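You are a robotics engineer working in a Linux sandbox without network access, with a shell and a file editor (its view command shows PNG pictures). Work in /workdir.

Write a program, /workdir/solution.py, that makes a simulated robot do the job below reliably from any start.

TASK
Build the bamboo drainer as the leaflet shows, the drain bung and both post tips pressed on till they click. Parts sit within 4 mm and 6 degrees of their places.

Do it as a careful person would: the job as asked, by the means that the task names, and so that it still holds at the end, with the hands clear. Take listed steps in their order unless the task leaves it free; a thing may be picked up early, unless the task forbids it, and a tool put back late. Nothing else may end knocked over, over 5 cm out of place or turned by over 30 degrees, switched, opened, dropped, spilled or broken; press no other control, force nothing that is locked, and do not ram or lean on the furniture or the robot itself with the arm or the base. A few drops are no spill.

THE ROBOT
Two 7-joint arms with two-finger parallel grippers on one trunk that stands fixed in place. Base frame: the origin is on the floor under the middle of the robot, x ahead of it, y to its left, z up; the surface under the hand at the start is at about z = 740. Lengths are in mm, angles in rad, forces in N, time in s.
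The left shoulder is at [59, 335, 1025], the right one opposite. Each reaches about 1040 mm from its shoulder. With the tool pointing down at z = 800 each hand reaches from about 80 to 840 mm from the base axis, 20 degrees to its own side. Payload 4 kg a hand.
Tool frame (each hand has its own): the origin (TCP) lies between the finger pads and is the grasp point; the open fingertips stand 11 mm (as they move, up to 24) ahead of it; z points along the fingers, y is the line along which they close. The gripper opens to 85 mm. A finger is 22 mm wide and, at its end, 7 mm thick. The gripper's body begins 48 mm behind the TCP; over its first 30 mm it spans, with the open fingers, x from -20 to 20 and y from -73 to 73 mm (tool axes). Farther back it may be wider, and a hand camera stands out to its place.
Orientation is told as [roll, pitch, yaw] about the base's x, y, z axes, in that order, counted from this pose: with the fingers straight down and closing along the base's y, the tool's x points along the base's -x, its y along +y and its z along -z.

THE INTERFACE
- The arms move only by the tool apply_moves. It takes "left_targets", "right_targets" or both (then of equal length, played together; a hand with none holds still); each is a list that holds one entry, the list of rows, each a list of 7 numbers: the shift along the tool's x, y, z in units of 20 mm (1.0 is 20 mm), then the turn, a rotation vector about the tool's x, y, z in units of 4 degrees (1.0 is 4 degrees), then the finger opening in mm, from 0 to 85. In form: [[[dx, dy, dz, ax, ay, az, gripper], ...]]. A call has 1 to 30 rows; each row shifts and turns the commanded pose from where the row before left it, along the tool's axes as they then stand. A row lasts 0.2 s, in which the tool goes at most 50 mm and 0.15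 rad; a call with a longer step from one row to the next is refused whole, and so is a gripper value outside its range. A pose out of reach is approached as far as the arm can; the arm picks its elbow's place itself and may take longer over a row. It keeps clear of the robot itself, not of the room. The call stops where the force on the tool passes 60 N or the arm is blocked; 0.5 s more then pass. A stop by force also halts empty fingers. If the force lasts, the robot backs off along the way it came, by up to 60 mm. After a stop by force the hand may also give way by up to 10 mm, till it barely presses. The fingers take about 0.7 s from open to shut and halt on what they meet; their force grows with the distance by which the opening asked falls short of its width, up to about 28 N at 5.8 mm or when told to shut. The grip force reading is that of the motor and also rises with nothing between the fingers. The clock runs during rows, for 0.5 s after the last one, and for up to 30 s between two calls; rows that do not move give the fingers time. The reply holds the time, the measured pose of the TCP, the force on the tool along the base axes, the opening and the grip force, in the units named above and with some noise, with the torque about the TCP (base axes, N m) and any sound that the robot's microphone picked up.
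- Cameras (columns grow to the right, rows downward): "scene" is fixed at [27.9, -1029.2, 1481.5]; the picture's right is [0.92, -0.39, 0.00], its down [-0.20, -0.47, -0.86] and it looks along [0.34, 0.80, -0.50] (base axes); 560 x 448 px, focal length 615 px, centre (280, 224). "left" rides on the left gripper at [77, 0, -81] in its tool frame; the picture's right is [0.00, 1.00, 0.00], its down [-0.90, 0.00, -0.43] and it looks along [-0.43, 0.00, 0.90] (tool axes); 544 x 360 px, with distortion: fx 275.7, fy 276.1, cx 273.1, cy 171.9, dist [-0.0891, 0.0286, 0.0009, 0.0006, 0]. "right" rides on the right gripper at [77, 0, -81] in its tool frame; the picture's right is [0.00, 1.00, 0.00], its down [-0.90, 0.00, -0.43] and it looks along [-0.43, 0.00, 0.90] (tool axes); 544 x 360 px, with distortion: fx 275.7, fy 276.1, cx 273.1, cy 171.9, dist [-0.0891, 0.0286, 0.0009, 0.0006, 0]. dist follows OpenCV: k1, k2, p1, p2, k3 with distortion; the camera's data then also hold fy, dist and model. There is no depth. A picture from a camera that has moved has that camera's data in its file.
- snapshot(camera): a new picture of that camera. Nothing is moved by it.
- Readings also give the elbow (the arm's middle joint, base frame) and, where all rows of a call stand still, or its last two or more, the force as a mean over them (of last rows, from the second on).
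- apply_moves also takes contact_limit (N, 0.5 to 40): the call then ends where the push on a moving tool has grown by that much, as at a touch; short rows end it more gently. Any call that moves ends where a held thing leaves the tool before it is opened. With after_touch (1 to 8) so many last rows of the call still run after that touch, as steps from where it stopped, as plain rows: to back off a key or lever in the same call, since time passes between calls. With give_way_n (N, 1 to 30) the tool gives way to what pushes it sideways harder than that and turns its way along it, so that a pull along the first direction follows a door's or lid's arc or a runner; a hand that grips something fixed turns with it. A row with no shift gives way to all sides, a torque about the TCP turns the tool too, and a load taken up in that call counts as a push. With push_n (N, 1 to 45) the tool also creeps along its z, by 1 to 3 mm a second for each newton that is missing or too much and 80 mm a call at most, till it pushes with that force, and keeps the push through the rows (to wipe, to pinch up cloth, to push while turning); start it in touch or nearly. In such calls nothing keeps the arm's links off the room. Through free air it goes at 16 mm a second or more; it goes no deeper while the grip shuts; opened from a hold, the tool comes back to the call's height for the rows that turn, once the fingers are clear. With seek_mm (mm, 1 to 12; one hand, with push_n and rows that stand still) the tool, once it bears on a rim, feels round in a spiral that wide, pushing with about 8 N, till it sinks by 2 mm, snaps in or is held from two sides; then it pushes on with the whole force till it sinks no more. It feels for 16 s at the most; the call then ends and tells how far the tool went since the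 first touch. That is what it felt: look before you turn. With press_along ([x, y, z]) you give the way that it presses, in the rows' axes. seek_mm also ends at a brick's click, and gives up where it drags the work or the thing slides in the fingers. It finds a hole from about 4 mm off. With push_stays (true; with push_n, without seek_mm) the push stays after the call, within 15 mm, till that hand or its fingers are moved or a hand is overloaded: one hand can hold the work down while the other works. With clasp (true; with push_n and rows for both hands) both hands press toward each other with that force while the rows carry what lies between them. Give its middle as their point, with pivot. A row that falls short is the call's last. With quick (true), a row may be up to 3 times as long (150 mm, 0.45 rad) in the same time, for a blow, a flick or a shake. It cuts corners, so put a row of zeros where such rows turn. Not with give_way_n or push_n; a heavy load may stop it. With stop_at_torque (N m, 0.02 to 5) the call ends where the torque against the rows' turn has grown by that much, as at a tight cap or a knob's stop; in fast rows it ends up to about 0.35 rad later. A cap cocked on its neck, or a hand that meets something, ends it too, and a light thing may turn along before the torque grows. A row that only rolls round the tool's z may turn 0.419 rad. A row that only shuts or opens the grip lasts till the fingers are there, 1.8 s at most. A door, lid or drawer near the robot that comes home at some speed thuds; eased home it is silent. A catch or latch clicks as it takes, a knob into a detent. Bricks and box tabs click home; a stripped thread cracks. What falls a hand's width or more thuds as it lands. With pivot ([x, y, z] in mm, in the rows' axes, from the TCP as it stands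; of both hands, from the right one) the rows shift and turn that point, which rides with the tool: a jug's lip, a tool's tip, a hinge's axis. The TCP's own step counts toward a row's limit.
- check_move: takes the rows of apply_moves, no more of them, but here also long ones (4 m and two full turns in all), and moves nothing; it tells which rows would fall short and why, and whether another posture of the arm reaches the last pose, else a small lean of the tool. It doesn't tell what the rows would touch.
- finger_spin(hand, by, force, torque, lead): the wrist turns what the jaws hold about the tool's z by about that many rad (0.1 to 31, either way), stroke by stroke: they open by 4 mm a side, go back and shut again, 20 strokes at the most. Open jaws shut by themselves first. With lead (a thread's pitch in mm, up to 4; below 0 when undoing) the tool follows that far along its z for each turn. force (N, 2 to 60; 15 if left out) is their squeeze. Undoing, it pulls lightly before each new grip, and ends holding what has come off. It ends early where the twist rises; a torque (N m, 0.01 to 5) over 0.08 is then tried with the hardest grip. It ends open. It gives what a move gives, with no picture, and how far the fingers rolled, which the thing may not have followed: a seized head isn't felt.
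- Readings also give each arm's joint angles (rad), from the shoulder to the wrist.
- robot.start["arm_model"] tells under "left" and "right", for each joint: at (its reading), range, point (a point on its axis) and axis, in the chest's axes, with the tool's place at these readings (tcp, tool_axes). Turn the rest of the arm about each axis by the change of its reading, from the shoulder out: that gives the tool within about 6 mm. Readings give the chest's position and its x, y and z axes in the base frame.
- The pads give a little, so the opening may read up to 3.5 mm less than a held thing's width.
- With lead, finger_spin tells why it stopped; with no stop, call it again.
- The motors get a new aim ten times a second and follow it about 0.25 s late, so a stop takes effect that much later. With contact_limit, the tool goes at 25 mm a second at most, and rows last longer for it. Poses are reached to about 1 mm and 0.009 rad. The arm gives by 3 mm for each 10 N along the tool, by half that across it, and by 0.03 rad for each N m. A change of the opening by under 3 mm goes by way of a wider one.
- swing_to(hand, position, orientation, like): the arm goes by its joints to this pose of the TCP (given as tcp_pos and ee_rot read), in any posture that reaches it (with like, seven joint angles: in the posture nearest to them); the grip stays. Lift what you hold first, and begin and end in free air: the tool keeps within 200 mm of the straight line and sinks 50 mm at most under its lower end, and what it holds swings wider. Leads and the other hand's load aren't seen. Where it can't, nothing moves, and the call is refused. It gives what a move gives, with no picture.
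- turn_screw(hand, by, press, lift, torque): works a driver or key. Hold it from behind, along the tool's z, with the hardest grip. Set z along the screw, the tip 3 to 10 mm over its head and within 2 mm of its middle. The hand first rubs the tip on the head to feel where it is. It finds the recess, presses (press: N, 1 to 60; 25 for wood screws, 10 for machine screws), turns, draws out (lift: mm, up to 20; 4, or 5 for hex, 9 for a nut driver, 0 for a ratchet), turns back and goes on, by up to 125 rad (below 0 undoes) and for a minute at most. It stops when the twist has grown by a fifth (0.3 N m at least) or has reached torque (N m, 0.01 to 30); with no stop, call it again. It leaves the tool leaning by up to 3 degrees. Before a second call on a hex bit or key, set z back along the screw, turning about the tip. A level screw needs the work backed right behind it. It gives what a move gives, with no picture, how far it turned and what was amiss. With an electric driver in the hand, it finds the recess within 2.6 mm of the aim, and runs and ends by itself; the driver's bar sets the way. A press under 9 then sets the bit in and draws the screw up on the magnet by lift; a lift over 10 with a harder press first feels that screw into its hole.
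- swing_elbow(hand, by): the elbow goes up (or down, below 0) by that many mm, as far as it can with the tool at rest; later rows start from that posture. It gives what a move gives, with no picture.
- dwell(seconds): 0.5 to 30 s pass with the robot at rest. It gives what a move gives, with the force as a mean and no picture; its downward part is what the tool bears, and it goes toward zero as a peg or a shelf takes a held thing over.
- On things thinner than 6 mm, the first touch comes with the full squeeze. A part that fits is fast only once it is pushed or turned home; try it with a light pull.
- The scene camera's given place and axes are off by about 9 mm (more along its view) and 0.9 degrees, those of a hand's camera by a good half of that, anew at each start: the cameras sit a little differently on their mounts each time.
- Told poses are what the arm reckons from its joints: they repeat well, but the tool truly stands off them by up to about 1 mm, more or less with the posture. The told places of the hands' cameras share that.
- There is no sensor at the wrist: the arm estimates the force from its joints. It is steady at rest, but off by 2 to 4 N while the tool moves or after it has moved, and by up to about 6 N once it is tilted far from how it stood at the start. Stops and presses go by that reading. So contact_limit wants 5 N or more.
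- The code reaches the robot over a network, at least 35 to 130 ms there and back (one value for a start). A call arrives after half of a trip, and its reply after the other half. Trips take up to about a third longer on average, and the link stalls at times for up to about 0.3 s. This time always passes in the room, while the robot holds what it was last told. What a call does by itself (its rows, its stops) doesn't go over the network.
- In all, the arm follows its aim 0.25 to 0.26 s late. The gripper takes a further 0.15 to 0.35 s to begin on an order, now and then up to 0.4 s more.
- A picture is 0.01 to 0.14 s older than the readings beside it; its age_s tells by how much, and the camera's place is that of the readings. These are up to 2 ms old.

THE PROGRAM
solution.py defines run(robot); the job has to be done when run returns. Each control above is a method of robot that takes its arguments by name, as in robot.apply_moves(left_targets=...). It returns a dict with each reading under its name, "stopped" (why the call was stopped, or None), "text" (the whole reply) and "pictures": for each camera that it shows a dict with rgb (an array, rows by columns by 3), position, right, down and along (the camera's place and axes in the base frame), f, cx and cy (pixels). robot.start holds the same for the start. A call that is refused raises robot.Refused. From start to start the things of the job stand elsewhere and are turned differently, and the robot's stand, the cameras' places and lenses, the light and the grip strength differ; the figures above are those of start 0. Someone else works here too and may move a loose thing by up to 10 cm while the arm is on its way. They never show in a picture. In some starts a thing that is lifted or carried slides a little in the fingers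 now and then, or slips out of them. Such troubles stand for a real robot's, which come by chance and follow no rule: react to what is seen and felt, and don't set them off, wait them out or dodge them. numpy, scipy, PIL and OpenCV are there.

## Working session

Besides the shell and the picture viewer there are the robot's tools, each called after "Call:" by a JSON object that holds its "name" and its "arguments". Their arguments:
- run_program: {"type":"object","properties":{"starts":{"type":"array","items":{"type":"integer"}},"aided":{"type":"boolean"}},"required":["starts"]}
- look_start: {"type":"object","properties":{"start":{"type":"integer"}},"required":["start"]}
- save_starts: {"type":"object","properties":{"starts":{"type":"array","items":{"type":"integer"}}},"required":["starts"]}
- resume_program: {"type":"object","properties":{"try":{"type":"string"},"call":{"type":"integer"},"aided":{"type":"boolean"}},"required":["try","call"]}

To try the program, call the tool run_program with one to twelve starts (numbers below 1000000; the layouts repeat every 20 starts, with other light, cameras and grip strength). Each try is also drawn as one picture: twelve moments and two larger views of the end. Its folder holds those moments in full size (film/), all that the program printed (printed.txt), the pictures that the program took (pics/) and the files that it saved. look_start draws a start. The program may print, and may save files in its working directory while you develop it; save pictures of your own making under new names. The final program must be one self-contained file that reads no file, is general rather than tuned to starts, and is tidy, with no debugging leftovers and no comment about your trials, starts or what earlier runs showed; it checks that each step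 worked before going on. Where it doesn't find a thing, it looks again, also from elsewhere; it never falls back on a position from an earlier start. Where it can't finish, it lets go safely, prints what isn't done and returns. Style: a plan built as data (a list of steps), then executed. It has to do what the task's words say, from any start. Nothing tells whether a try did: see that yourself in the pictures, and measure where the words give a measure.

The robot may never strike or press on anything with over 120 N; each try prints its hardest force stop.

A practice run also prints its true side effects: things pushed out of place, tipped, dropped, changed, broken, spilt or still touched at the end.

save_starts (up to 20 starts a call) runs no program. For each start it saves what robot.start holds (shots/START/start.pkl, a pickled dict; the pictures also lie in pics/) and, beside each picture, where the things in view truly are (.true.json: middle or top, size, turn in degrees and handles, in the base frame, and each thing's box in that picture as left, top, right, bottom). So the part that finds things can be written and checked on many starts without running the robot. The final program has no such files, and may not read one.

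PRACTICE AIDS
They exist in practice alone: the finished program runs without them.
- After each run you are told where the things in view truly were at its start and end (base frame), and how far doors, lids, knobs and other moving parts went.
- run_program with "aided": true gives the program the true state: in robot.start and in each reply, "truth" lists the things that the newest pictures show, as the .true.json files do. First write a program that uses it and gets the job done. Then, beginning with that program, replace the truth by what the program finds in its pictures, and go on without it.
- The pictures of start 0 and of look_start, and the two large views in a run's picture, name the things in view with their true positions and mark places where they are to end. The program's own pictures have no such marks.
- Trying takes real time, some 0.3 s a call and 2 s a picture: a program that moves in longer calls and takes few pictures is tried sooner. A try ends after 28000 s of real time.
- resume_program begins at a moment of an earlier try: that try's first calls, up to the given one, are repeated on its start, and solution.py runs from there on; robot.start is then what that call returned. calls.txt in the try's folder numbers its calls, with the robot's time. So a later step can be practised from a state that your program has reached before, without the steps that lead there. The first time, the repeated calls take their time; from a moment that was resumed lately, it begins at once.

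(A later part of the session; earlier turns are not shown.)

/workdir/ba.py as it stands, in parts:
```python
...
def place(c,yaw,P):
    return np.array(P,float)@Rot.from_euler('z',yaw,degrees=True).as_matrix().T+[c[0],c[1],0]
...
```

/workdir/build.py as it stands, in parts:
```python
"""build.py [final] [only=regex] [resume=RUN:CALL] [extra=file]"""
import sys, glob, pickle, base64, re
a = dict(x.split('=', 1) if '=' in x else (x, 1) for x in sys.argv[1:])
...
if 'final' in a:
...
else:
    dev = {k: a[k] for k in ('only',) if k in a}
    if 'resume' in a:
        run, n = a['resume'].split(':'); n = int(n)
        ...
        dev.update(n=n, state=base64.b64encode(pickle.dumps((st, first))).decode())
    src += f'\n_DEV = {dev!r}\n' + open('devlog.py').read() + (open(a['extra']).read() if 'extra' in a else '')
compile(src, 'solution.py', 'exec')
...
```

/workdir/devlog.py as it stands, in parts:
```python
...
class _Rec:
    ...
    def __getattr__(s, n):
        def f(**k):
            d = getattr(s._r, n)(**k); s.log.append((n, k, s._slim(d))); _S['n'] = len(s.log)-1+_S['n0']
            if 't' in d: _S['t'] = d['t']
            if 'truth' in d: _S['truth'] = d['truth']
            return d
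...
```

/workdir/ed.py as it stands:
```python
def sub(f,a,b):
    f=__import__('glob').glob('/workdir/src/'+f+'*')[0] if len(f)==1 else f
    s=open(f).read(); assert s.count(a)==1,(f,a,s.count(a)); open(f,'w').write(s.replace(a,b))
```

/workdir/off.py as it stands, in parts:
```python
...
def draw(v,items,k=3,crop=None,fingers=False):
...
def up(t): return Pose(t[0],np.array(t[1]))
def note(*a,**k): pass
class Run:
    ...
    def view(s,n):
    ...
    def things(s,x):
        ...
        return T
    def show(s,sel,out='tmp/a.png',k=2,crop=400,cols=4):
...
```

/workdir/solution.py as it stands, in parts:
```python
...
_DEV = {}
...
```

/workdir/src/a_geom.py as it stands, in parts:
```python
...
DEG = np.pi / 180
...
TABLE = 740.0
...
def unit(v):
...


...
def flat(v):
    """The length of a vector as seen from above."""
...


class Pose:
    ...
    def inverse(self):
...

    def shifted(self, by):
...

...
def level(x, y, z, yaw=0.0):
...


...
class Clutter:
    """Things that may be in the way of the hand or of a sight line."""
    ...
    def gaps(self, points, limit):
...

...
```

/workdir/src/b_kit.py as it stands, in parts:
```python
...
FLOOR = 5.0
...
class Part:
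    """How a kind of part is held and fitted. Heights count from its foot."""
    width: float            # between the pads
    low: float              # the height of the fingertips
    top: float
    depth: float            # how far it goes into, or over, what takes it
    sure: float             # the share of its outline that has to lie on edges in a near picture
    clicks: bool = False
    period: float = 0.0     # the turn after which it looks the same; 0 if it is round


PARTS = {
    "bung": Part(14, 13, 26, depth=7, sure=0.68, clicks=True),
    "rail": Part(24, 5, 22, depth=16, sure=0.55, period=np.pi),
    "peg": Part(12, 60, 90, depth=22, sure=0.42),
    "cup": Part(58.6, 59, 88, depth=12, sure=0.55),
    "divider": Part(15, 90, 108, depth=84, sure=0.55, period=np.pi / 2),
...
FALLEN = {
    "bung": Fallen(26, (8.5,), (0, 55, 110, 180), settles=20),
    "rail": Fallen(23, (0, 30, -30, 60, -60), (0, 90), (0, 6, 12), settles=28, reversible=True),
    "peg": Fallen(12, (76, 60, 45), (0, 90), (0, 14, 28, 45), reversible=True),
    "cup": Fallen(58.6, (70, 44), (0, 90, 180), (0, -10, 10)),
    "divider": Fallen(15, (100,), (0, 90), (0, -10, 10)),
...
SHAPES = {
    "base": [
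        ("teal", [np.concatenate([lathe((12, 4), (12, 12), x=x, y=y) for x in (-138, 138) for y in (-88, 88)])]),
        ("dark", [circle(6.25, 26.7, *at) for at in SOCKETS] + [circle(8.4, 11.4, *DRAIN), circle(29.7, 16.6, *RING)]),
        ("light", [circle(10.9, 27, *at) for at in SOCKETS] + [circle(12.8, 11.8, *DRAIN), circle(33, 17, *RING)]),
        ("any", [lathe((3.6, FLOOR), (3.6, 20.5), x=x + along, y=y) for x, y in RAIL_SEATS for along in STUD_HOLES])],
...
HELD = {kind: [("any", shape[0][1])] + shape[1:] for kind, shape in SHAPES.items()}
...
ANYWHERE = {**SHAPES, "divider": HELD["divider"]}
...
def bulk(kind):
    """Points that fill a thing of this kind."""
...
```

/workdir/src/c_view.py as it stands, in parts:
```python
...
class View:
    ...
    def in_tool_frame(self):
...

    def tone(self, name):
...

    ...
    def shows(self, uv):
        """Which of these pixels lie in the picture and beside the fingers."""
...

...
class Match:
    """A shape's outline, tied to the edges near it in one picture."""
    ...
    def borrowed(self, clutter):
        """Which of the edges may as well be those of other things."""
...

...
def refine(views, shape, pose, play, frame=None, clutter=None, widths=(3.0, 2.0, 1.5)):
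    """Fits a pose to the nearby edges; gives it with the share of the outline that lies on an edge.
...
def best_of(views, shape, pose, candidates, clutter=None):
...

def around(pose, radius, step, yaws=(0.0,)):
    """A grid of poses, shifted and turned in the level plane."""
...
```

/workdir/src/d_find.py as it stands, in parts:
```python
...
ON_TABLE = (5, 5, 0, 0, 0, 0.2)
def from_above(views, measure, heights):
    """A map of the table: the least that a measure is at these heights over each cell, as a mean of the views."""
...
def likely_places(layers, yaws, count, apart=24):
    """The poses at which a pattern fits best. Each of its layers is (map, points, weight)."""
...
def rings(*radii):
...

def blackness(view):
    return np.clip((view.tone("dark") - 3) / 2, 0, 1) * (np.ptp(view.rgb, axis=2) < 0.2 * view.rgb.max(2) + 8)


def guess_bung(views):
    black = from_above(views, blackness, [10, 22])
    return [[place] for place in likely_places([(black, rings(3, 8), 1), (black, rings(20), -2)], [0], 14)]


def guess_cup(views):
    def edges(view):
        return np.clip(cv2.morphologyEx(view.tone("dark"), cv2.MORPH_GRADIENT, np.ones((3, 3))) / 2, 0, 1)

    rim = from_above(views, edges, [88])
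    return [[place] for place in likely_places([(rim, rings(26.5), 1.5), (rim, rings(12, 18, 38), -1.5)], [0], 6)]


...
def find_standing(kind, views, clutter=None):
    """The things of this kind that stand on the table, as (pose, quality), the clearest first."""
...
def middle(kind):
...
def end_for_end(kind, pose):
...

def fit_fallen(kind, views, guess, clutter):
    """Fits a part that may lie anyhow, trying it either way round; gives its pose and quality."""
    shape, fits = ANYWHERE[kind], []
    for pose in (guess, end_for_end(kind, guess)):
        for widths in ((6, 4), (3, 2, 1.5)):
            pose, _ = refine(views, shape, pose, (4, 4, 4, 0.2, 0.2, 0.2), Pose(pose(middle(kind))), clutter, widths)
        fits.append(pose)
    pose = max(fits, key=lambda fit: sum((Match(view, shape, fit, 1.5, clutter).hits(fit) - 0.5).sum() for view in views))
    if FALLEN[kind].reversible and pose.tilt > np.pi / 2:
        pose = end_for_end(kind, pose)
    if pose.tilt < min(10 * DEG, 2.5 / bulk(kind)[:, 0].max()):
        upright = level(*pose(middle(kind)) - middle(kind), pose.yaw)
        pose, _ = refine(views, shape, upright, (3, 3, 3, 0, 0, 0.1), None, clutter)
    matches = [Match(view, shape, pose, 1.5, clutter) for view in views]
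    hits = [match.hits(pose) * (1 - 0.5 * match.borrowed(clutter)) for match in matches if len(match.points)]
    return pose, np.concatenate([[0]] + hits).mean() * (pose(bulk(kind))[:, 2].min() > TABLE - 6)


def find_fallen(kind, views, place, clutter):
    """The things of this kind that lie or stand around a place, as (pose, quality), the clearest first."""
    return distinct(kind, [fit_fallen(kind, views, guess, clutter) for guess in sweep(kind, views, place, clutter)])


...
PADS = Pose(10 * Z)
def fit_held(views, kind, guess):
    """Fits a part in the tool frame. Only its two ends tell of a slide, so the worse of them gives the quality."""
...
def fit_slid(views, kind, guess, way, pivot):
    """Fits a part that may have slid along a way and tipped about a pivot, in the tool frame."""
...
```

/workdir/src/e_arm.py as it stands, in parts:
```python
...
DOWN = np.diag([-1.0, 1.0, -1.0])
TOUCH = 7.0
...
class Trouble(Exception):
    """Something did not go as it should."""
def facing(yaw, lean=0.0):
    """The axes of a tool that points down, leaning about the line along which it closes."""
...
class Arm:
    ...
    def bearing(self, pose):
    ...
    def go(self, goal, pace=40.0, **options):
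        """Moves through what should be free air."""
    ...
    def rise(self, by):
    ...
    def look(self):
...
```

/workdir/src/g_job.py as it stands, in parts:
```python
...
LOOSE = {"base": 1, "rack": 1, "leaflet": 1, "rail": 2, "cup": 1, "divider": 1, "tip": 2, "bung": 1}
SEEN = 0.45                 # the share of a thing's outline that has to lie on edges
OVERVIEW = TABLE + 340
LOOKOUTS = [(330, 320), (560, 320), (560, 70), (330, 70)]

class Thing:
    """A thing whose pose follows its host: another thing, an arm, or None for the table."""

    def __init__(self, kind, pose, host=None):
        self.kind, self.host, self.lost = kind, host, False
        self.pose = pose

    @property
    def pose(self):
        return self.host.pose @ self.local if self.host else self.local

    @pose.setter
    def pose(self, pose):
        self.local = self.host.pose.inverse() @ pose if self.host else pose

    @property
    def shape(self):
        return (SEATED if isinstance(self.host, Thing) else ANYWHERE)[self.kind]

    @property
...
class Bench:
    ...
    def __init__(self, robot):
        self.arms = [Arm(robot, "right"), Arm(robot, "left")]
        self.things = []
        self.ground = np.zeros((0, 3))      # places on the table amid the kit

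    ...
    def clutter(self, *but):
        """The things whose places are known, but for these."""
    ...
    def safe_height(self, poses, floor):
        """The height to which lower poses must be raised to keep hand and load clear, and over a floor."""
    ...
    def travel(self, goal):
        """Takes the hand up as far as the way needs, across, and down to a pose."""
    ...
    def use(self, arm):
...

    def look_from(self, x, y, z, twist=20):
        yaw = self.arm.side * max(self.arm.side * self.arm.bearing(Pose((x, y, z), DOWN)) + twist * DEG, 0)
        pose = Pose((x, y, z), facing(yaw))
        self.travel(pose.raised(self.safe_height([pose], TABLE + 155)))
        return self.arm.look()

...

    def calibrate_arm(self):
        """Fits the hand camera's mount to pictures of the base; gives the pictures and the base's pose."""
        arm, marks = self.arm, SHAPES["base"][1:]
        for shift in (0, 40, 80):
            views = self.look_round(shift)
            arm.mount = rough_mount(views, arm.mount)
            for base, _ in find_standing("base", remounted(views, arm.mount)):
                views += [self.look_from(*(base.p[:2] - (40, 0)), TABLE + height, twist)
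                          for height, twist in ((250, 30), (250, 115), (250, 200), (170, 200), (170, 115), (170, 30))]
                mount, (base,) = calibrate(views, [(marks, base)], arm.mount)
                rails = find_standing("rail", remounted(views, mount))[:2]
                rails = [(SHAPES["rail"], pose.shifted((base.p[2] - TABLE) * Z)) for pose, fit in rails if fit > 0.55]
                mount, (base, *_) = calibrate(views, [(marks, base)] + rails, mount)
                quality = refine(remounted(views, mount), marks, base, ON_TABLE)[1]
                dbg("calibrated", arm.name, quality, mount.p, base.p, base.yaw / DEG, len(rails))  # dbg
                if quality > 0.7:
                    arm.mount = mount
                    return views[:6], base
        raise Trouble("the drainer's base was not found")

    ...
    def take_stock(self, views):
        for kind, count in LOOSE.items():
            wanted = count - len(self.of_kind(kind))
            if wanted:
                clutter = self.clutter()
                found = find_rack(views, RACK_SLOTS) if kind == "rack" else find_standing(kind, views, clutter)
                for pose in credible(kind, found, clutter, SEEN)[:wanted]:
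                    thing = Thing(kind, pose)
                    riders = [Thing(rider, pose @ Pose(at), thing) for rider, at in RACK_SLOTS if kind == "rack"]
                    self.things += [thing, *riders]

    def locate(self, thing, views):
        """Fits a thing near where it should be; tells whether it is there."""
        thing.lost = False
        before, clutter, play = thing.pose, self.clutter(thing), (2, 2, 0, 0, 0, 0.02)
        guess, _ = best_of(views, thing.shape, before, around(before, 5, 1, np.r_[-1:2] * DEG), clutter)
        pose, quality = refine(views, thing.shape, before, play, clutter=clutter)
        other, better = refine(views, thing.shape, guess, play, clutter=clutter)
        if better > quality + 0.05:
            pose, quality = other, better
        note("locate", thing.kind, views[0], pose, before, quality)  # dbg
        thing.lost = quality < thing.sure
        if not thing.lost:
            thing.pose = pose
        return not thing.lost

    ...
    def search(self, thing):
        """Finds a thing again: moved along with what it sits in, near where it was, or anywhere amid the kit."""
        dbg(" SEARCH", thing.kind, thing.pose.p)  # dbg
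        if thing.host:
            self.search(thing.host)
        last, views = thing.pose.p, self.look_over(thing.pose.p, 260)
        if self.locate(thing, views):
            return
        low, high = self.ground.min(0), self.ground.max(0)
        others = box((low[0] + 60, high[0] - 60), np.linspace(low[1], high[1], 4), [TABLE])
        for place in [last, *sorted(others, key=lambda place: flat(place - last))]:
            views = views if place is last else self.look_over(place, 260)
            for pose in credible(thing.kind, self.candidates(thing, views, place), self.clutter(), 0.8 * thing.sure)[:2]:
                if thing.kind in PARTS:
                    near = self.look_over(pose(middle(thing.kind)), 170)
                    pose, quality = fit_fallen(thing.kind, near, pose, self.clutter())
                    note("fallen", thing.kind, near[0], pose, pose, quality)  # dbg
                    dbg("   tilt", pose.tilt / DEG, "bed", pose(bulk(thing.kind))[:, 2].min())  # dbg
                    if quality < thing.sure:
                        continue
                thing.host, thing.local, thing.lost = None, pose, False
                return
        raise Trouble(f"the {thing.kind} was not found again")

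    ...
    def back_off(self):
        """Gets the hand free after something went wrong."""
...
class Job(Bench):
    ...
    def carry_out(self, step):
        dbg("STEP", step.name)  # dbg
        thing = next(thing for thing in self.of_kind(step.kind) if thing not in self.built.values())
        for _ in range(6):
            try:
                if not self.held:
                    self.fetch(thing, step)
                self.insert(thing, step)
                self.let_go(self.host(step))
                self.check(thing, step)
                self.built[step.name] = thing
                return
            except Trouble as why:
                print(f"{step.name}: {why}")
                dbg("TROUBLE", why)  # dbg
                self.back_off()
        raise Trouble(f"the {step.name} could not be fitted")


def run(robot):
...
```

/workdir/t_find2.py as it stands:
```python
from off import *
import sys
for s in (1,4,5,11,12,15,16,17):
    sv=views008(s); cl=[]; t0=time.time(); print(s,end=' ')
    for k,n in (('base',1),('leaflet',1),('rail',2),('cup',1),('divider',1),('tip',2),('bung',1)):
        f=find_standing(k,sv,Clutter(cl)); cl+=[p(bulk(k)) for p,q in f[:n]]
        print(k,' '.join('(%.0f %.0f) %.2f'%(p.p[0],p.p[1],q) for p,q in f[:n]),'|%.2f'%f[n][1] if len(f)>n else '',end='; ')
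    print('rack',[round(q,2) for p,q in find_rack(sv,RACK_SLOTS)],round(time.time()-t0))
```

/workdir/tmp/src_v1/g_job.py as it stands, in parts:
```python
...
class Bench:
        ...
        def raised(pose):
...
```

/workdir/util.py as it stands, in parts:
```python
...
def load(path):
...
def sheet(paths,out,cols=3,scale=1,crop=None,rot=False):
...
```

```bash
cd /workdir && W=160 ./lg 013_start1 74 112 'travel\|checkp'; cat > q.py <<'E'
from off import *
r=Run('013_start1'); ns=sorted(r.files); L=[n for n in ns if r.files[n][0]=='left'][:6]; R=[n for n in ns if r.files[n][0]=='right'][:6]
sv=[r.view(n) for n in L+R]; T=r.things(r.notes[0]); cl=Clutter([t.cloud for t in T if t.kind!='bung'])
print([g[0].p[:2].tolist() for g in guess_bung(sv)])
b=level(600,-305,740); p,q=best_of(sv,SHAPES['bung'],b,around(b,30,2),cl); p,q=refine(sv,SHAPES['bung'],p,ON_TABLE,None,cl); print(p.p,q)
sheet([draw(v,[('bung',p)],3,260) for v in sv[6:]]+[draw(r.view(x['n']),[('bung',up(x['pose']))],3,260) for x in r.notes if x['what']=='fallen'][:2],'tmp/a.png',4)
E
python q.py
```

```text
79 fallen bung q 0.79 d [0. 0. 0.] [0. 0. 0.] at [590. 310.4 761.8]
79 tilt 0.0 bed 761.81
79 grasp bung left 0.09 [589.97 310.38 798.93] [0. 0. 50.95]
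82 locate bung q 0.61 d [-0.26 0.1 0.] [0. 0. -0.07] at [589.7 310.5 761.8]
82 SEARCH bung [589.97 310.38 761.81]
89 locate bung q 0.68 d [0.09 0.01 0.] [0. 0. -0.02] at [590.1 310.4 761.8]
89 grasp bung left 0.09 [590.06 310.39 798.93] [0. 0. 50.93]
92 locate bung q 0.61 d [-0.16 0.18 0.] [0. 0. -0.06] at [589.9 310.6 761.8]
92 SEARCH bung [590.06 310.39 761.81]
99 locate bung q 0.65 d [-0.37 -0.04 0.] [0. 0. -0.03] at [589.7 310.4 761.8]
99 found bung (([590., 310., 761.]), 0, 0.68) (([424., 381., 767.]), 15, 0.57) (([493., 381., 766.]), 156, 0.51)
105 fallen bung q 0.67 d [0. 0. 0.] [0. 0. 0.] at [589.9 310.3 777.1]
105 tilt 178.68 bed 751.02
111 fallen bung q 0.38 d [0. 0. 0.] [0. 0. 0.] at [423.4 383.8 769.6]
111 tilt 16.14 bed 767.42
[[162.0, 442.0], [327.0, 307.0], [159.0, -392.0], [210.0, 493.0], [183.0, 610.0], [174.0, -440.0], [462.0, 304.0], [600.0, 328.0], [591.0, 172.0], [168.0, 418.0], [201.0, 529.0], [690.0, -176.0]]
[ 591.47 -332.48  740.  ] 1.0
```

View /workdir/tmp/a.png

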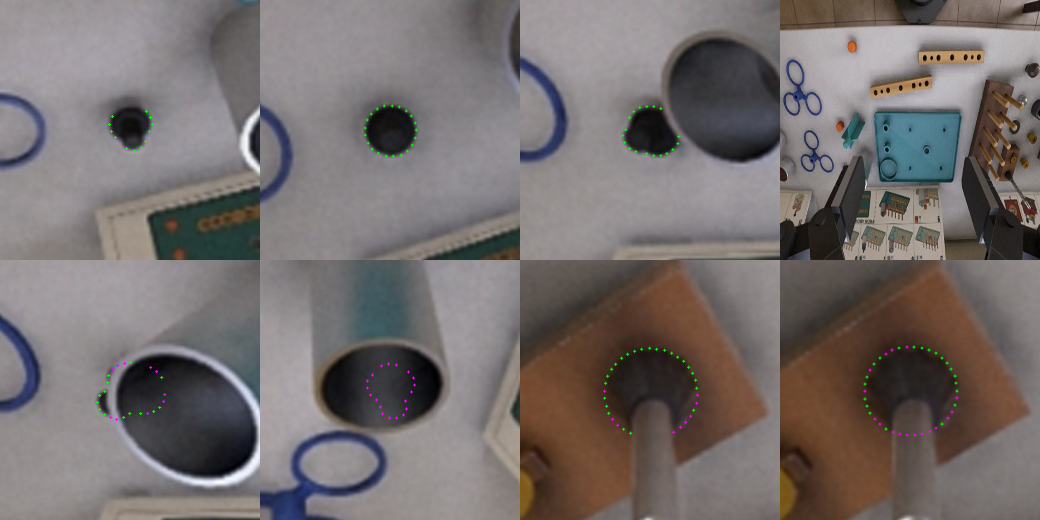

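```bash
cd /workdir
cat > q.py <<'E'
from ed import sub
s=open('src/d_find.py').read()
a=s.index('def blackness');b=s.index('def guess_cup')
s=s[:a]+'''def guess_bung(views):
    def black_spots(view):
        black = (view.tone("dark") > 4) & (np.ptp(view.rgb, axis=2) < 0.2 * view.rgb.max(2) + 8)
        black = cv2.morphologyEx(black.astype(np.uint8), cv2.MORPH_OPEN, np.ones((5, 5)))
        _, labels, sizes, _ = cv2.connectedComponentsWithStats(black)
        return sizes[labels, cv2.CC_STAT_AREA] < 1200

    black = from_above(views, black_spots, [10, 22])
    return [[place] for place in likely_places([(black, rings(3, 8), 2), (black, rings(22), -1.5)], [0], 14)]


'''+s[b:]
a=s.index('def fit_fallen');b=s.index('def find_fallen')
s=s[:a]+'''def rests(kind, pose, clutter):
    """Whether a part in this pose lies on the table, on the base's floor or on a known thing."""
    cloud = pose(bulk(kind))
    bed = cloud[:, 2].min() - TABLE
    return bed > -4 and (bed < FLOOR + 4 or clutter.gaps(cloud, 5).min() < 5)


def fit_fallen(kind, views, guess, clutter):
    """Fits a part that may lie anyhow, trying it either way round; gives its pose and quality."""
    shape, fits = ANYWHERE[kind], []
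    for pose in (guess, end_for_end(kind, guess)):
        for widths in ((6, 4), (3, 2, 1.5)):
            pose, _ = refine(views, shape, pose, (4, 4, 4, 0.2, 0.2, 0.2), Pose(pose(middle(kind))), clutter, widths)
        if FALLEN[kind].reversible and pose.tilt > np.pi / 2:
            pose = end_for_end(kind, pose)
        if pose.tilt < min(10 * DEG, 2.5 / bulk(kind)[:, 0].max()):
            upright = level(*pose(middle(kind)) - middle(kind), pose.yaw)
            pose, _ = refine(views, shape, upright, (3, 3, 3, 0, 0, 0.1), None, clutter)
        matches = [Match(view, shape, pose, 1.5, clutter) for view in views]
        hits = np.concatenate([[0]] + [m.hits(pose) * (1 - m.borrowed(clutter) / 2) for m in matches if len(m.points)])
        fits.append((pose, hits * rests(kind, pose, clutter)))
    pose, hits = max(fits, key=lambda fit: (fit[1] - 0.6).sum())
    return pose, hits.mean()


'''+s[b:]
open('src/d_find.py','w').write(s)
s=open('src/g_job.py').read()
a=s.index('    def look_from');b=s.index('    def calibrate_arm')
s=s[:a]+'''    def look_from(self, x, y, z, twist=20, back=0):
        """A picture with the hand over a place, or so far back from it, as near as the arm gets."""
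        arm = self.arm
        yaw = arm.side * max(arm.side * arm.bearing(Pose((x, y, z), DOWN)) + twist * DEG, 0)
        out = level(x, y, 0, yaw)(-back * X)[:2] - arm.shoulder[:2]
        pose = Pose((*arm.shoulder[:2] + unit(out) * np.clip(flat(out), 170, 620), z), facing(yaw))
        self.travel(pose.raised(self.safe_height([pose], TABLE + 155)))
        return arm.look()

    def look_round(self, shift=0):
        return [self.look_from(x - shift, self.arm.side * (y - shift), OVERVIEW) for x, y in LOOKOUTS]

    def look_over(self, place, height):
        """Pictures of a place from three sides."""
        if not self.held:
            self.use(self.arms[int(self.arm.side * place[1] < -120)])
            self.arm.asked = 85.0
        return [self.look_from(*place[:2], TABLE + height, twist, 60) for twist in (20, 135, 250)]

'''+s[b:]
open('src/g_job.py','w').write(s)
sub('g','''    @property
    def sure(self):
        return PARTS[self.kind].sure if self.kind in PARTS else SEEN

''','')
sub('g','''class Thing:''','''def sure(kind):
    return PARTS[kind].sure if kind in PARTS else SEEN


class Thing:''')
s=open('src/g_job.py').read().replace('thing.sure','sure(thing.kind)').replace('clutter, SEEN)[:wanted]','clutter, sure(kind))[:wanted]');open('src/g_job.py','w').write(s)
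sub('b','has to lie on edges in a near picture','has to lie on edges')
sub('g','''        raise Trouble(f"the {thing.kind} was not found again")''','''        self.vain_searches += 1
        raise Trouble(f"the {thing.kind} was not found again")''')
sub('g','''        self.things = []
''','''        self.things, self.vain_searches = [], 0
''')
sub('g','''                self.back_off()
        raise''','''                self.back_off()
                if self.vain_searches > 1:
                    break
        raise''')
sub('devlog.py','''            d = getattr(s._r, n)(**k);''','''            if len(s.log) > _DEV.get('calls', 900): raise RuntimeError('call budget')
            d = getattr(s._r, n)(**k);''')
sub('build.py',"""    if 'resume' in a:""","""    if 'calls' in a: dev['calls'] = int(a['calls'])
    if 'resume' in a:""")
E
python q.py; python t_find2.py | sed 's/.*bung/bung/'; cat > q.py <<'E'
from off import *
for run in ('013_start1','013_start4','012_start2','012_start3','012_start6'):
  r=Run(run); ns=sorted(r.files); L=[n for n in ns if r.files[n][0]=='left'][:6]; R=[n for n in ns if r.files[n][0]=='right'][:6]
  sv=[r.view(n) for n in L+R]; T=r.things(r.notes[0]); cl=Clutter([t.cloud for t in T if t.kind!='bung'])
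  F=find_standing('bung',sv,cl); print([(p.p[:2].round().tolist(),round(q,2)) for p,q in F[:2]],'rank',np.argmin([flat(g[0].p-F[0][0].p) for g in guess_bung(sv)]))
  for x in [x for x in r.notes if x['what']=='fallen'][:1]:
    p,q=fit_fallen('bung',[r.view(n) for n in ns if x['n']-5<=n<=x['n']],up(x['pose']),cl); print(p.p,p.tilt,q)
E
python q.py
```

```text
bung (591 -333) 1.00 |0.44; rack [0.78, 0.66] 23
bung (467 -166) 0.71 |0.49; rack [0.49, 0.47] 24
bung (468 -268) 0.84 |0.56; rack [0.68, 0.58] 23
bung (597 -112) 0.89 |0.55; rack [0.77, 0.61] 22
bung (366 -226) 1.00 |0.43; rack [0.71, 0.6] 23
bung (279 -82) 0.73 |0.60; rack [0.77, 0.65] 21
bung (440 -127) 0.78 |0.60; rack [0.68, 0.59] 21
bung (511 -223) 0.95 |0.37; rack [0.75, 0.67] 21
[([591.0, -333.0], 1.0), ([164.0, -437.0], 0.57)] rank 6
[589.86 310.44 761.7 ] 1.4901161193847656e-08 0.0
[([469.0, -167.0], 1.0), ([232.0, 532.0], 0.48)] rank 0
[ 404.54 -156.72  740.9 ] 0.0 0.9883720930232558
[([377.0, -331.0], 0.96), ([164.0, -435.0], 0.6)] rank 0
[([265.0, -148.0], 1.0), ([490.0, 282.0], 0.5)] rank 0
[([291.0, -235.0], 1.0), ([163.0, -437.0], 0.46)] rank 0
```

```bash
cd /workdir && python build.py calls=700
```

```text
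1649 lines
```

Call:
{"name": "run_program", "arguments": {"starts": [4,1,7], "aided": true}}

```text
start 4: the program ran to its end; ended at 787 s after 424 calls; force stops 0; side effects: none; picture: runs/014_start4/film.png
truly, at the start (base frame, mm): drainer base middle [541.0, 56.0, 753.0], turned -91.0 degrees; bamboo rail middle [355.0, 36.0, 751.0], turned -89.0 degrees; bamboo rail middle [473.0, 348.0, 751.0], turned 2.0 degrees; bamboo peg middle [465.0, 293.0, 790.0], turned -91.0 degrees; bamboo peg middle [507.0, 293.0, 790.0], turned -91.0 degrees; bamboo peg middle [549.0, 292.0, 790.0], turned -91.0 degrees; bamboo peg middle [591.0, 291.0, 790.0], turned -91.0 degrees; bamboo peg middle [633.0, 290.0, 790.0], turned -91.0 degrees; bamboo peg middle [464.0, 249.0, 790.0], turned -91.0 degrees; bamboo peg middle [506.0, 249.0, 790.0], turned -91.0 degrees; bamboo peg middle [548.0, 248.0, 790.0], turned -91.0 degrees; bamboo peg middle [590.0, 247.0, 790.0], turned -91.0 degrees; bamboo peg middle [632.0, 246.0, 790.0], turned -91.0 degrees; glass post middle [675.0, 289.0, 807.0], turned -91.0 degrees; glass post middle [674.0, 245.0, 807.0], turned -91.0 degrees; cutlery cup middle [665.0, -172.0, 784.0], turned -134.0 degrees
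truly, at the end (base frame, mm): drainer base middle [538.0, 57.0, 753.0], turned -91.0 degrees; bamboo rail middle [594.0, 91.0, 756.0], turned -90.0 degrees; bamboo rail middle [483.0, 92.0, 756.0], turned -90.0 degrees; bamboo peg middle [484.0, 172.0, 790.0], turned -90.0 degrees; bamboo peg middle [483.0, 92.0, 790.0], turned -62.0 degrees; bamboo peg middle [483.0, 12.0, 790.0], turned -91.0 degrees; bamboo peg middle [594.0, 131.0, 790.0], turned -60.0 degrees; bamboo peg middle [593.0, 51.0, 790.0], turned -31.0 degrees; bamboo peg middle [484.0, 132.0, 790.0], turned -90.0 degrees; bamboo peg middle [483.0, 52.0, 790.0], turned -77.0 degrees; bamboo peg middle [594.0, 170.0, 790.0], turned -66.0 degrees; bamboo peg middle [593.0, 91.0, 790.0], turned -76.0 degrees; bamboo peg middle [593.0, 11.0, 790.0], turned -60.0 degrees; glass post middle [469.0, -51.0, 807.0], turned -135.0 degrees; glass post middle [525.0, -51.0, 807.0], turned -135.0 degrees; cutlery cup middle [593.0, -52.0, 789.0], turned -122.0 degrees

start 1: the program ran to its end; ended at 684 s after 404 calls; force stops 0; side effects: none; picture: runs/014_start1/film.png
truly, at the start (base frame, mm): drainer base middle [527.0, -48.0, 753.0], turned -90.0 degrees; bamboo rail middle [307.0, 49.0, 751.0], turned -88.0 degrees; bamboo rail middle [368.0, -103.0, 751.0], turned -83.0 degrees; bamboo peg middle [381.0, 234.0, 790.0], turned -97.0 degrees; bamboo peg middle [422.0, 230.0, 790.0], turned -97.0 degrees; bamboo peg middle [464.0, 225.0, 790.0], turned -97.0 degrees; bamboo peg middle [506.0, 220.0, 790.0], turned -97.0 degrees; bamboo peg middle [548.0, 215.0, 790.0], turned -97.0 degrees; bamboo peg middle [376.0, 191.0, 790.0], turned -97.0 degrees; bamboo peg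 middle [417.0, 186.0, 790.0], turned -97.0 degrees; bamboo peg middle [459.0, 181.0, 790.0], turned -97.0 degrees; bamboo peg middle [501.0, 176.0, 790.0], turned -97.0 degrees; bamboo peg middle [543.0, 172.0, 790.0], turned -97.0 degrees; glass post middle [589.0, 210.0, 807.0], turned -97.0 degrees; glass post middle [584.0, 167.0, 807.0], turned -97.0 degrees; cutlery cup middle [560.0, -247.0, 784.0], turned -98.0 degrees
truly, at the end (base frame, mm): drainer base middle [527.0, -49.0, 753.0], turned -90.0 degrees; bamboo rail middle [472.0, -14.0, 756.0], turned -90.0 degrees; bamboo rail middle [582.0, -14.0, 756.0], turned -89.0 degrees; bamboo peg middle [472.0, 66.0, 790.0], turned -75.0 degrees; bamboo peg middle [472.0, -14.0, 790.0], turned -60.0 degrees; bamboo peg middle [472.0, -94.0, 790.0], turned -105.0 degrees; bamboo peg middle [581.0, 26.0, 790.0], turned -60.0 degrees; bamboo peg middle [582.0, -54.0, 790.0], turned -31.0 degrees; bamboo peg middle [472.0, 26.0, 790.0], turned -90.0 degrees; bamboo peg middle [472.0, -54.0, 790.0], turned -75.0 degrees; bamboo peg middle [581.0, 66.0, 790.0], turned -74.0 degrees; bamboo peg middle [582.0, -14.0, 790.0], turned -75.0 degrees; bamboo peg middle [582.0, -94.0, 790.0], turned -104.0 degrees; glass post middle [459.0, -157.0, 807.0], turned -135.0 degrees; glass post middle [515.0, -157.0, 807.0], turned -134.0 degrees; cutlery cup middle [583.0, -156.0, 789.0], turned -95.0 degrees

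start 7: the program ran to its end; ended at 783 s after 423 calls; force stops 0; side effects: none; picture: runs/014_start7/film.png
truly, at the start (base frame, mm): drainer base middle [479.0, -64.0, 753.0], turned -90.0 degrees; bamboo rail middle [252.0, -56.0, 751.0], turned -83.0 degrees; bamboo rail middle [330.0, -39.0, 751.0], turned -100.0 degrees; bamboo peg middle [261.0, 236.0, 790.0], turned -104.0 degrees; bamboo peg middle [302.0, 226.0, 790.0], turned -104.0 degrees; bamboo peg middle [343.0, 216.0, 790.0], turned -104.0 degrees; bamboo peg middle [384.0, 206.0, 790.0], turned -104.0 degrees; bamboo peg middle [425.0, 197.0, 790.0], turned -104.0 degrees; bamboo peg middle [251.0, 193.0, 790.0], turned -104.0 degrees; bamboo peg middle [292.0, 183.0, 790.0], turned -104.0 degrees; bamboo peg middle [333.0, 174.0, 790.0], turned -104.0 degrees; bamboo peg middle [374.0, 164.0, 790.0], turned -104.0 degrees; bamboo peg middle [414.0, 154.0, 790.0], turned -104.0 degrees; glass post middle [466.0, 187.0, 807.0], turned -104.0 degrees; glass post middle [455.0, 144.0, 807.0], turned -104.0 degrees; cutlery cup middle [566.0, -286.0, 784.0], turned 52.0 degrees
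truly, at the end (base frame, mm): drainer base middle [479.0, -64.0, 753.0], turned -90.0 degrees; bamboo rail middle [534.0, -28.0, 756.0], turned -90.0 degrees; bamboo rail middle [424.0, -29.0, 756.0], turned -89.0 degrees; bamboo peg middle [423.0, 51.0, 790.0], turned 179.0 degrees; bamboo peg middle [424.0, -29.0, 790.0], turned -57.0 degrees; bamboo peg middle [425.0, -109.0, 790.0], turned -101.0 degrees; bamboo peg middle [534.0, 12.0, 790.0], turned -165.0 degrees; bamboo peg middle [534.0, -68.0, 790.0], turned -150.0 degrees; bamboo peg middle [424.0, 11.0, 790.0], turned 147.0 degrees; bamboo peg middle [424.0, -69.0, 790.0], turned -92.0 degrees; bamboo peg middle [534.0, 52.0, 790.0], turned 166.0 degrees; bamboo peg middle [534.0, -28.0, 790.0], turned 166.0 degrees; bamboo peg middle [534.0, -108.0, 790.0], turned -121.0 degrees; glass post middle [412.0, -172.0, 807.0], turned -151.0 degrees; glass post middle [468.0, -172.0, 807.0], turned -179.0 degrees; cutlery cup middle [536.0, -171.0, 789.0], turned 63.0 degrees
```

```bash
cd /workdir && cat > rep.py <<'E'
"""rep.py RUNGLOB: one line per run"""
import sys,glob,pickle,re,collections,numpy as np
for d in sorted(glob.glob('runs/'+sys.argv[1]),key=lambda d:(d[:8],int(d.split('start')[1]))):
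    L=open(d+'/log.txt').read().splitlines(); N=pickle.load(open(d+'/notes.pkl','rb'))['notes']; C=pickle.load(open(d+'/calls.pkl','rb'))
    ev=[]
    for l in L:
        n=l[1:].split()[0]; t=l.split(']',1)[-1].strip()
        if m:=re.match(r'SEARCH (\w+)|TROUBLE (.{,45})|(slid \w+ q \S+)|(fallen \w+ q \S+)|turning \w+ (\w+ \S+)|(DROP.*)',t): ev.append(n+' '+m.group(0))
        elif 'heard' in t and 'snap' not in t: ev.append(n+' '+t.split('heard:')[1].strip()[:20])
        elif 'Error' in l: ev.append(l)
    q=collections.defaultdict(list)
    for x in N: q[x['what'][0]+':'+x['kind']].append(x['q'])
    low=' '.join(f'{k}{min(v):.2f}' for k,v in q.items() if min(v)<.55)
    z=[x['pose'][0][2]-x['before'][0][2] for x in N if x['what']=='sits'] or [0]
    print(d[5:],'steps',sum('STEP' in l for l in L),'snaps',sum('snap' in l for l in L),'seeks',sum('seek_mm' in k for _,k,_ in C),'z%.1f..%.1f'%(min(z),max(z)),low,'|','; '.join(ev)[:int((sys.argv+[600])[2])])
E
python rep.py '014*'
```

```text
014_start1 steps 19 snaps 3 seeks 0 z-1.4..0.5 l:base0.48 s:peg0.50 | 
014_start4 steps 19 snaps 3 seeks 1 z-1.5..0.6 l:base0.47 l:rail0.02 s:rail0.15 h:peg0.44 s:peg0.46 | 67 SEARCH rail; 80 fallen rail q 0.99; 249 slid peg q 0.52
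014_start7 steps 19 snaps 3 seeks 1 z-1.2..1.4 l:rail0.01 h:peg0.32 s:peg0.41 | 86 SEARCH rail; 99 fallen rail q 0.99; 303 slid peg q 0.41
```

```bash
cd /workdir; ./lg 014_start7 298 310 'travel\|checkp'; grep -A4 "sits rail q 0.15" runs/014_start4/log.txt | grep -v travel | sed 's/  */ /g'; python t_held.py '014*' | head -3; cat > q.py <<'E'
from off import *
ims=Run('014_start4').show(lambda x:x['q']<.5,None,3,380)+Run('014_start7').show(lambda x:x['q']<.45,None,3,380)
sheet(ims[:8],'tmp/a.png',4)
E
python q.py
```

```text
301 locate rail q 0.93 d [0.1 0.55 0.] [0. -0. -0.04] at [423.4 -29.9 745.7]
301 held peg q 0.32 d [-0.04 0.28 -0.03] [0.04 -0.16 -0.01] at [422.6 49. 795.]
303 slid peg q 0.41 d [-0.1 0.28 0.71] [0.15 9.81 -0.51] at [416.4 60.4 810.9]
306 down [-0.25 -0.25 18.92] [-0.7 0.8 -0.5]
307 reply: the right tool went since the first touch: [0.3, 0.6, -0.8]
307 pressed [422.84 51.22 828.52] [-0.3 -1.9 8.5]
308 in [-0.22 -0.1 -1.97] [1.2 -0.4 1.6]
[118 279s] sits rail q 0.15 d [-0.35 -0.15 -1.15] [-0.18 -0.16 0.49] at [486. 93.3 743.9]
[125 292s] locate base q 0.86 d [-2.59 -0.79 0. ] [0. 0. 0.06] at [538.4 57. 740. ]
runs/014_start1 19 
runs/014_start4 19 111rail prior(-1,4) fit(-1,1)4
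runs/014_start7 19 301peg prior(2,0) fit(2,0)0
```

View /workdir/tmp/a.png

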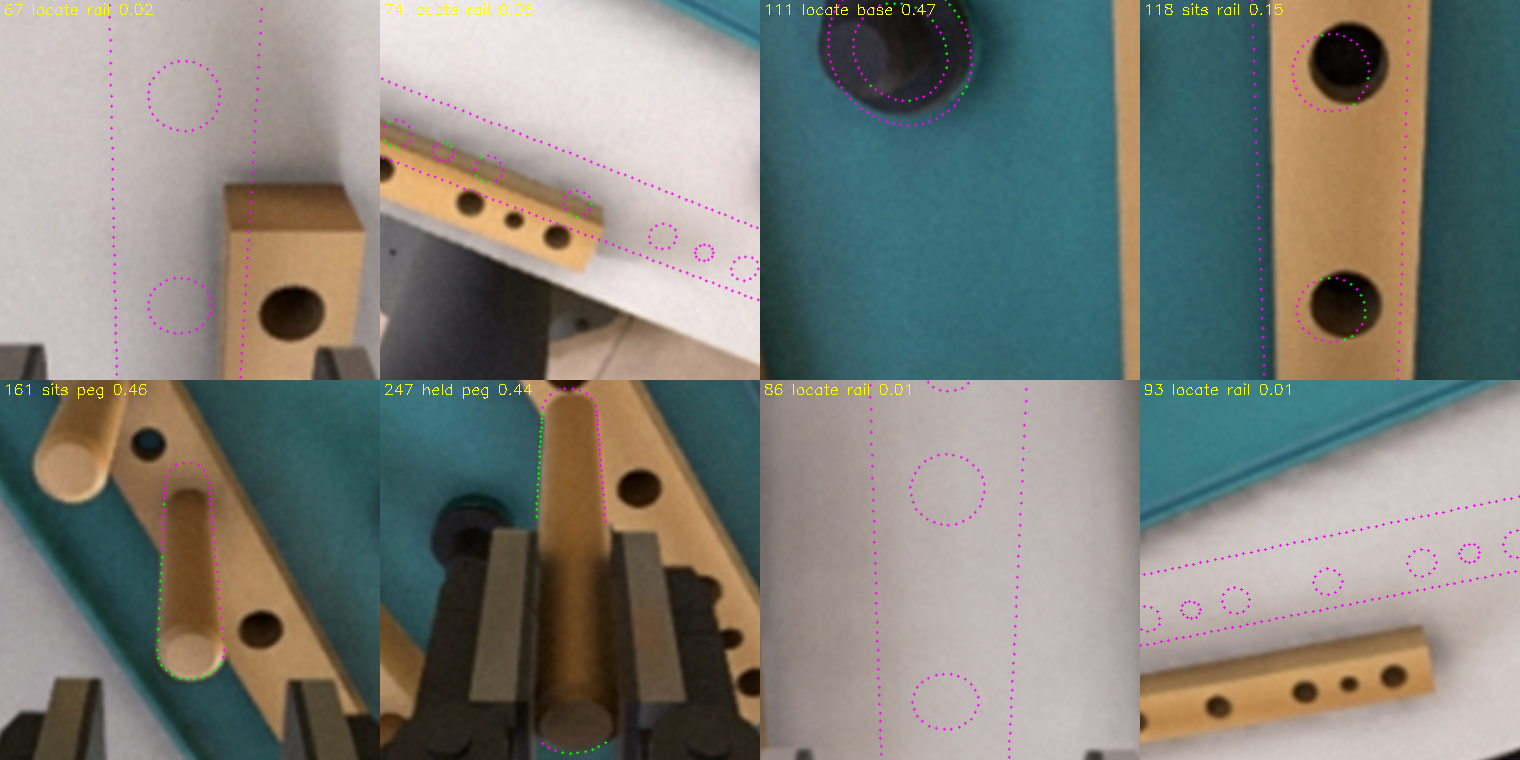

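```bash
cd /workdir && grep "slid peg" runs/014_start4/log.txt | sed 's/  */ /g'; cat > q.py <<'E'
from off import *
ims=[]
for run,ns in (('014_start4',(247,249)),('014_start7',(301,303))):
    r=Run(run); x=next(x for x in r.notes if x['n']==ns[0] and x['what']=='held'); ws=[r.view(n) for n in ns]; b=ws[0].tool.inverse()@up(x['before']); vs=[w.in_tool_frame() for w in ws]
    for dx in (-2,-1,0,1,2,3):
        p,q=fit_held(vs,'peg',b.shifted(dx*X)); print(dx,p.p-b.p,round(q,2),end=' | ')
    print(b.p)
    ims+=[np.ascontiguousarray(draw(v,[(HELD['peg'],b)],4)[140*4:300*4,230*4:315*4]) for v in vs]
sheet(ims,'tmp/a.png',4)
for run in ('014_start1','014_start4','014_start7'):
    r=Run(run); print([round(x['q'],2) for x in r.notes if x['what']=='held' and x['kind'] in('peg','post')].__repr__().replace('np.float64',''))
E
python q.py
```

```text
[249 494s] slid peg q 0.52 d [-0.32 -0.1 -0.21] [ 0.2 0.08 -0.08] at [483.1 51.5 811.2]
-2 [-0.19 -0.3  -0.19] 0.46 | -1 [-0.36 -0.36  0.18] 0.52 | 0 [-0.22 -0.36 -0.21] 0.52 | 1 [ 0.06 -0.37 -0.58] 0.52 | 2 [ 0.47 -0.4   0.03] 0.17 | 3 [ 4.54 -0.5  -0.44] 0.17 | [ 0.13  0.   83.93]
-2 [-0.65  0.24  0.78] 0.61 | -1 [-0.45  0.23  0.38] 0.61 | 0 [-0.22  0.23 -0.01] 0.61 | 1 [ 0.    0.22 -0.4 ] 0.61 | 2 [-0.03  0.2  -0.22] 0.17 | 3 [1.94 0.18 0.1 ] 0.14 | [-0.29 -0.   84.62]
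[(0.83), (0.88), (0.88), (0.89), (0.75), (0.78), (0.88), (0.88), (0.79), (0.88), (0.82), (0.83)]
[(0.67), (0.55), (0.55), (0.7), (0.53), (0.75), (0.44), (0.5), (0.62), (0.64), (0.62), (0.71)]
[(0.83), (0.82), (0.62), (0.62), (0.67), (0.82), (0.83), (0.78), (0.56), (0.32), (0.88), (0.88)]
```

View /workdir/tmp/a.png

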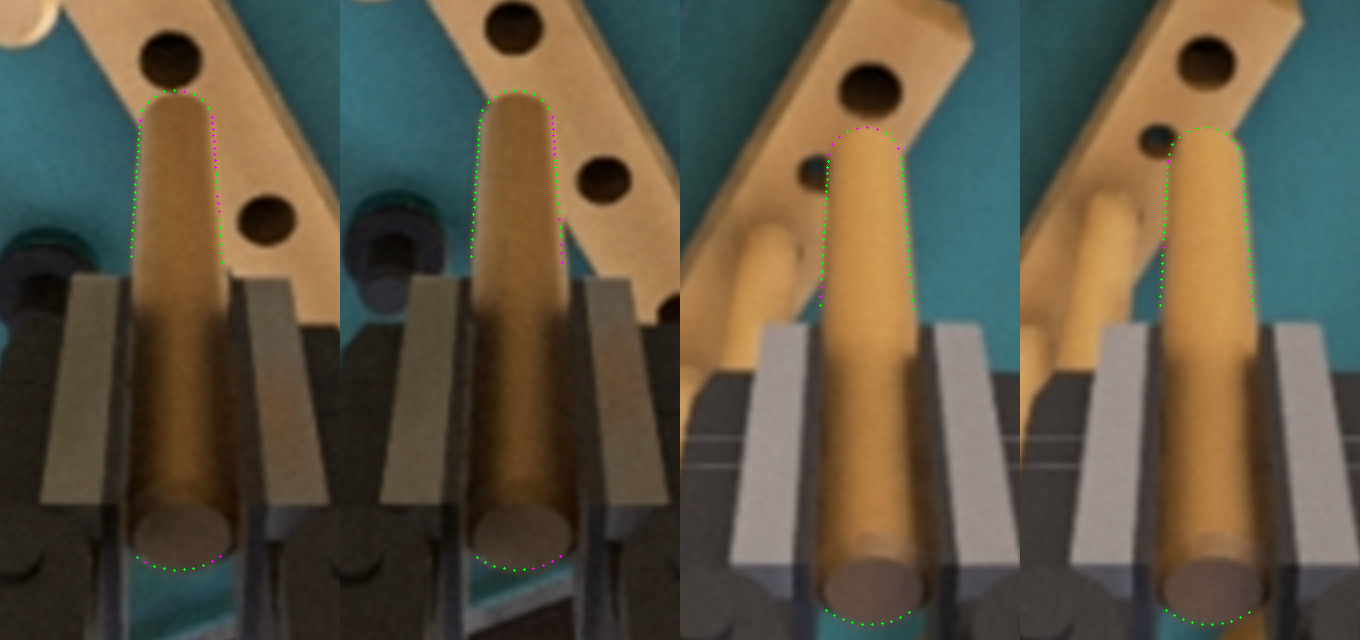

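```bash
cd /workdir && cat > q.py <<'E'
from ed import sub
sub('g','''        arm, thing, views = self.arm, self.held, [view.in_tool_frame()]
''','''        arm, thing, views = self.arm, self.held, []
''')
sub('g','''fit_held(views, thing.kind, thing.local)''','''fit_held([view.in_tool_frame()], thing.kind, thing.local)''')
sub('g','''            arm.rise(15)
            pose, quality = fit_slid(views + [arm.look().in_tool_frame()], thing.kind, thing.local, way, pivot)
''','''            for rise in (40, 25):
                arm.rise(rise)
                views.append(arm.look().in_tool_frame())
            pose, quality = fit_slid(views, thing.kind, thing.local, way, pivot)
''')
sub('g','''            note("slid", thing.kind, view, arm.pose @ pose, thing.pose, quality, arm.pose @ PADS)  # dbg
''','''            note("slid", thing.kind, view, arm.pose @ pose, thing.pose, quality, arm.pose @ PADS)  # dbg
            arm.go(view.tool, 5, contact_limit=TOUCH)
''')
sub('d','''    return fit_held(views, kind, poses[(scores - 0.008 * np.abs(slides).sum(1)).argmax()])
''','''    slid = fit_held(views, kind, poses[(scores - 0.008 * np.abs(slides).sum(1)).argmax()])
    still = fit_held(views, kind, guess)
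    return slid if slid[1] > still[1] + 0.2 else still
''')
sub('b','''# Of a divider in its cup, only the top shows.
SEATED = {**SHAPES, "divider":''','''# A peg in a rail has wood around it. Of a divider in its cup, only the top shows.
SEATED = {**SHAPES, "peg": HELD["peg"], "divider":''')
E
python q.py; cat > q.py <<'E'
from off import *
for run in ('014_start4','014_start7'):
  r=Run(run); o=[]
  for x in r.notes:
    if x['kind']=='peg' and x['what'] in('sits','locate'):
        T=r.things(x); b=up(x['before']); me=min((t for t in T if t.kind=='peg'),key=lambda t:np.linalg.norm(t.pose.p-b.p)); cl=Clutter([t.cloud for t in T if t is not me])
        p,q=refine([r.view(x['n'])],SEATED['peg'],b,(2,2,0,0,0,.02) if x['what']=='locate' else (.5,.5,1.5,.01,.01,.02),clutter=cl); o.append('%s%.2f>%.2f(%.1f)'%(x['what'][0],x['q'],q,np.linalg.norm(p.p-up(x['pose']).p)))
  print(*o)
E
python q.py; python build.py calls=750
```

```text
l0.96>1.00(0.1) s0.97>1.00(0.1) l0.93>0.96(0.0) s0.46>0.86(0.8) l1.00>1.00(0.0) s0.56>0.81(1.2) l1.00>1.00(0.0) s0.55>0.74(1.3) l0.99>1.00(0.1) s0.71>0.97(0.5) l0.94>0.85(1.0) s0.95>1.00(0.1) l1.00>1.00(0.0) s0.55>0.83(0.9) l0.98>0.98(0.0) s0.56>0.83(0.7) l0.93>1.00(0.0) s0.55>0.60(0.8) l0.81>0.77(0.0) s0.71>0.94(0.2)
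l0.90>0.92(0.0) s0.96>1.00(0.1) l0.92>0.94(0.0) s0.62>0.90(0.4) l0.98>0.98(0.0) s0.58>0.92(0.5) l0.86>0.86(0.0) s0.57>0.73(0.7) l0.94>0.94(0.0) s0.65>0.90(0.4) l0.91>0.88(0.0) s0.94>0.94(0.0) l0.96>0.96(0.0) s0.76>0.83(0.1) l0.97>0.96(0.1) s0.64>0.82(0.8) l0.98>1.00(0.1) s0.50>0.53(0.5) l0.86>0.84(0.1) s0.57>0.75(0.3)
1654 lines
```

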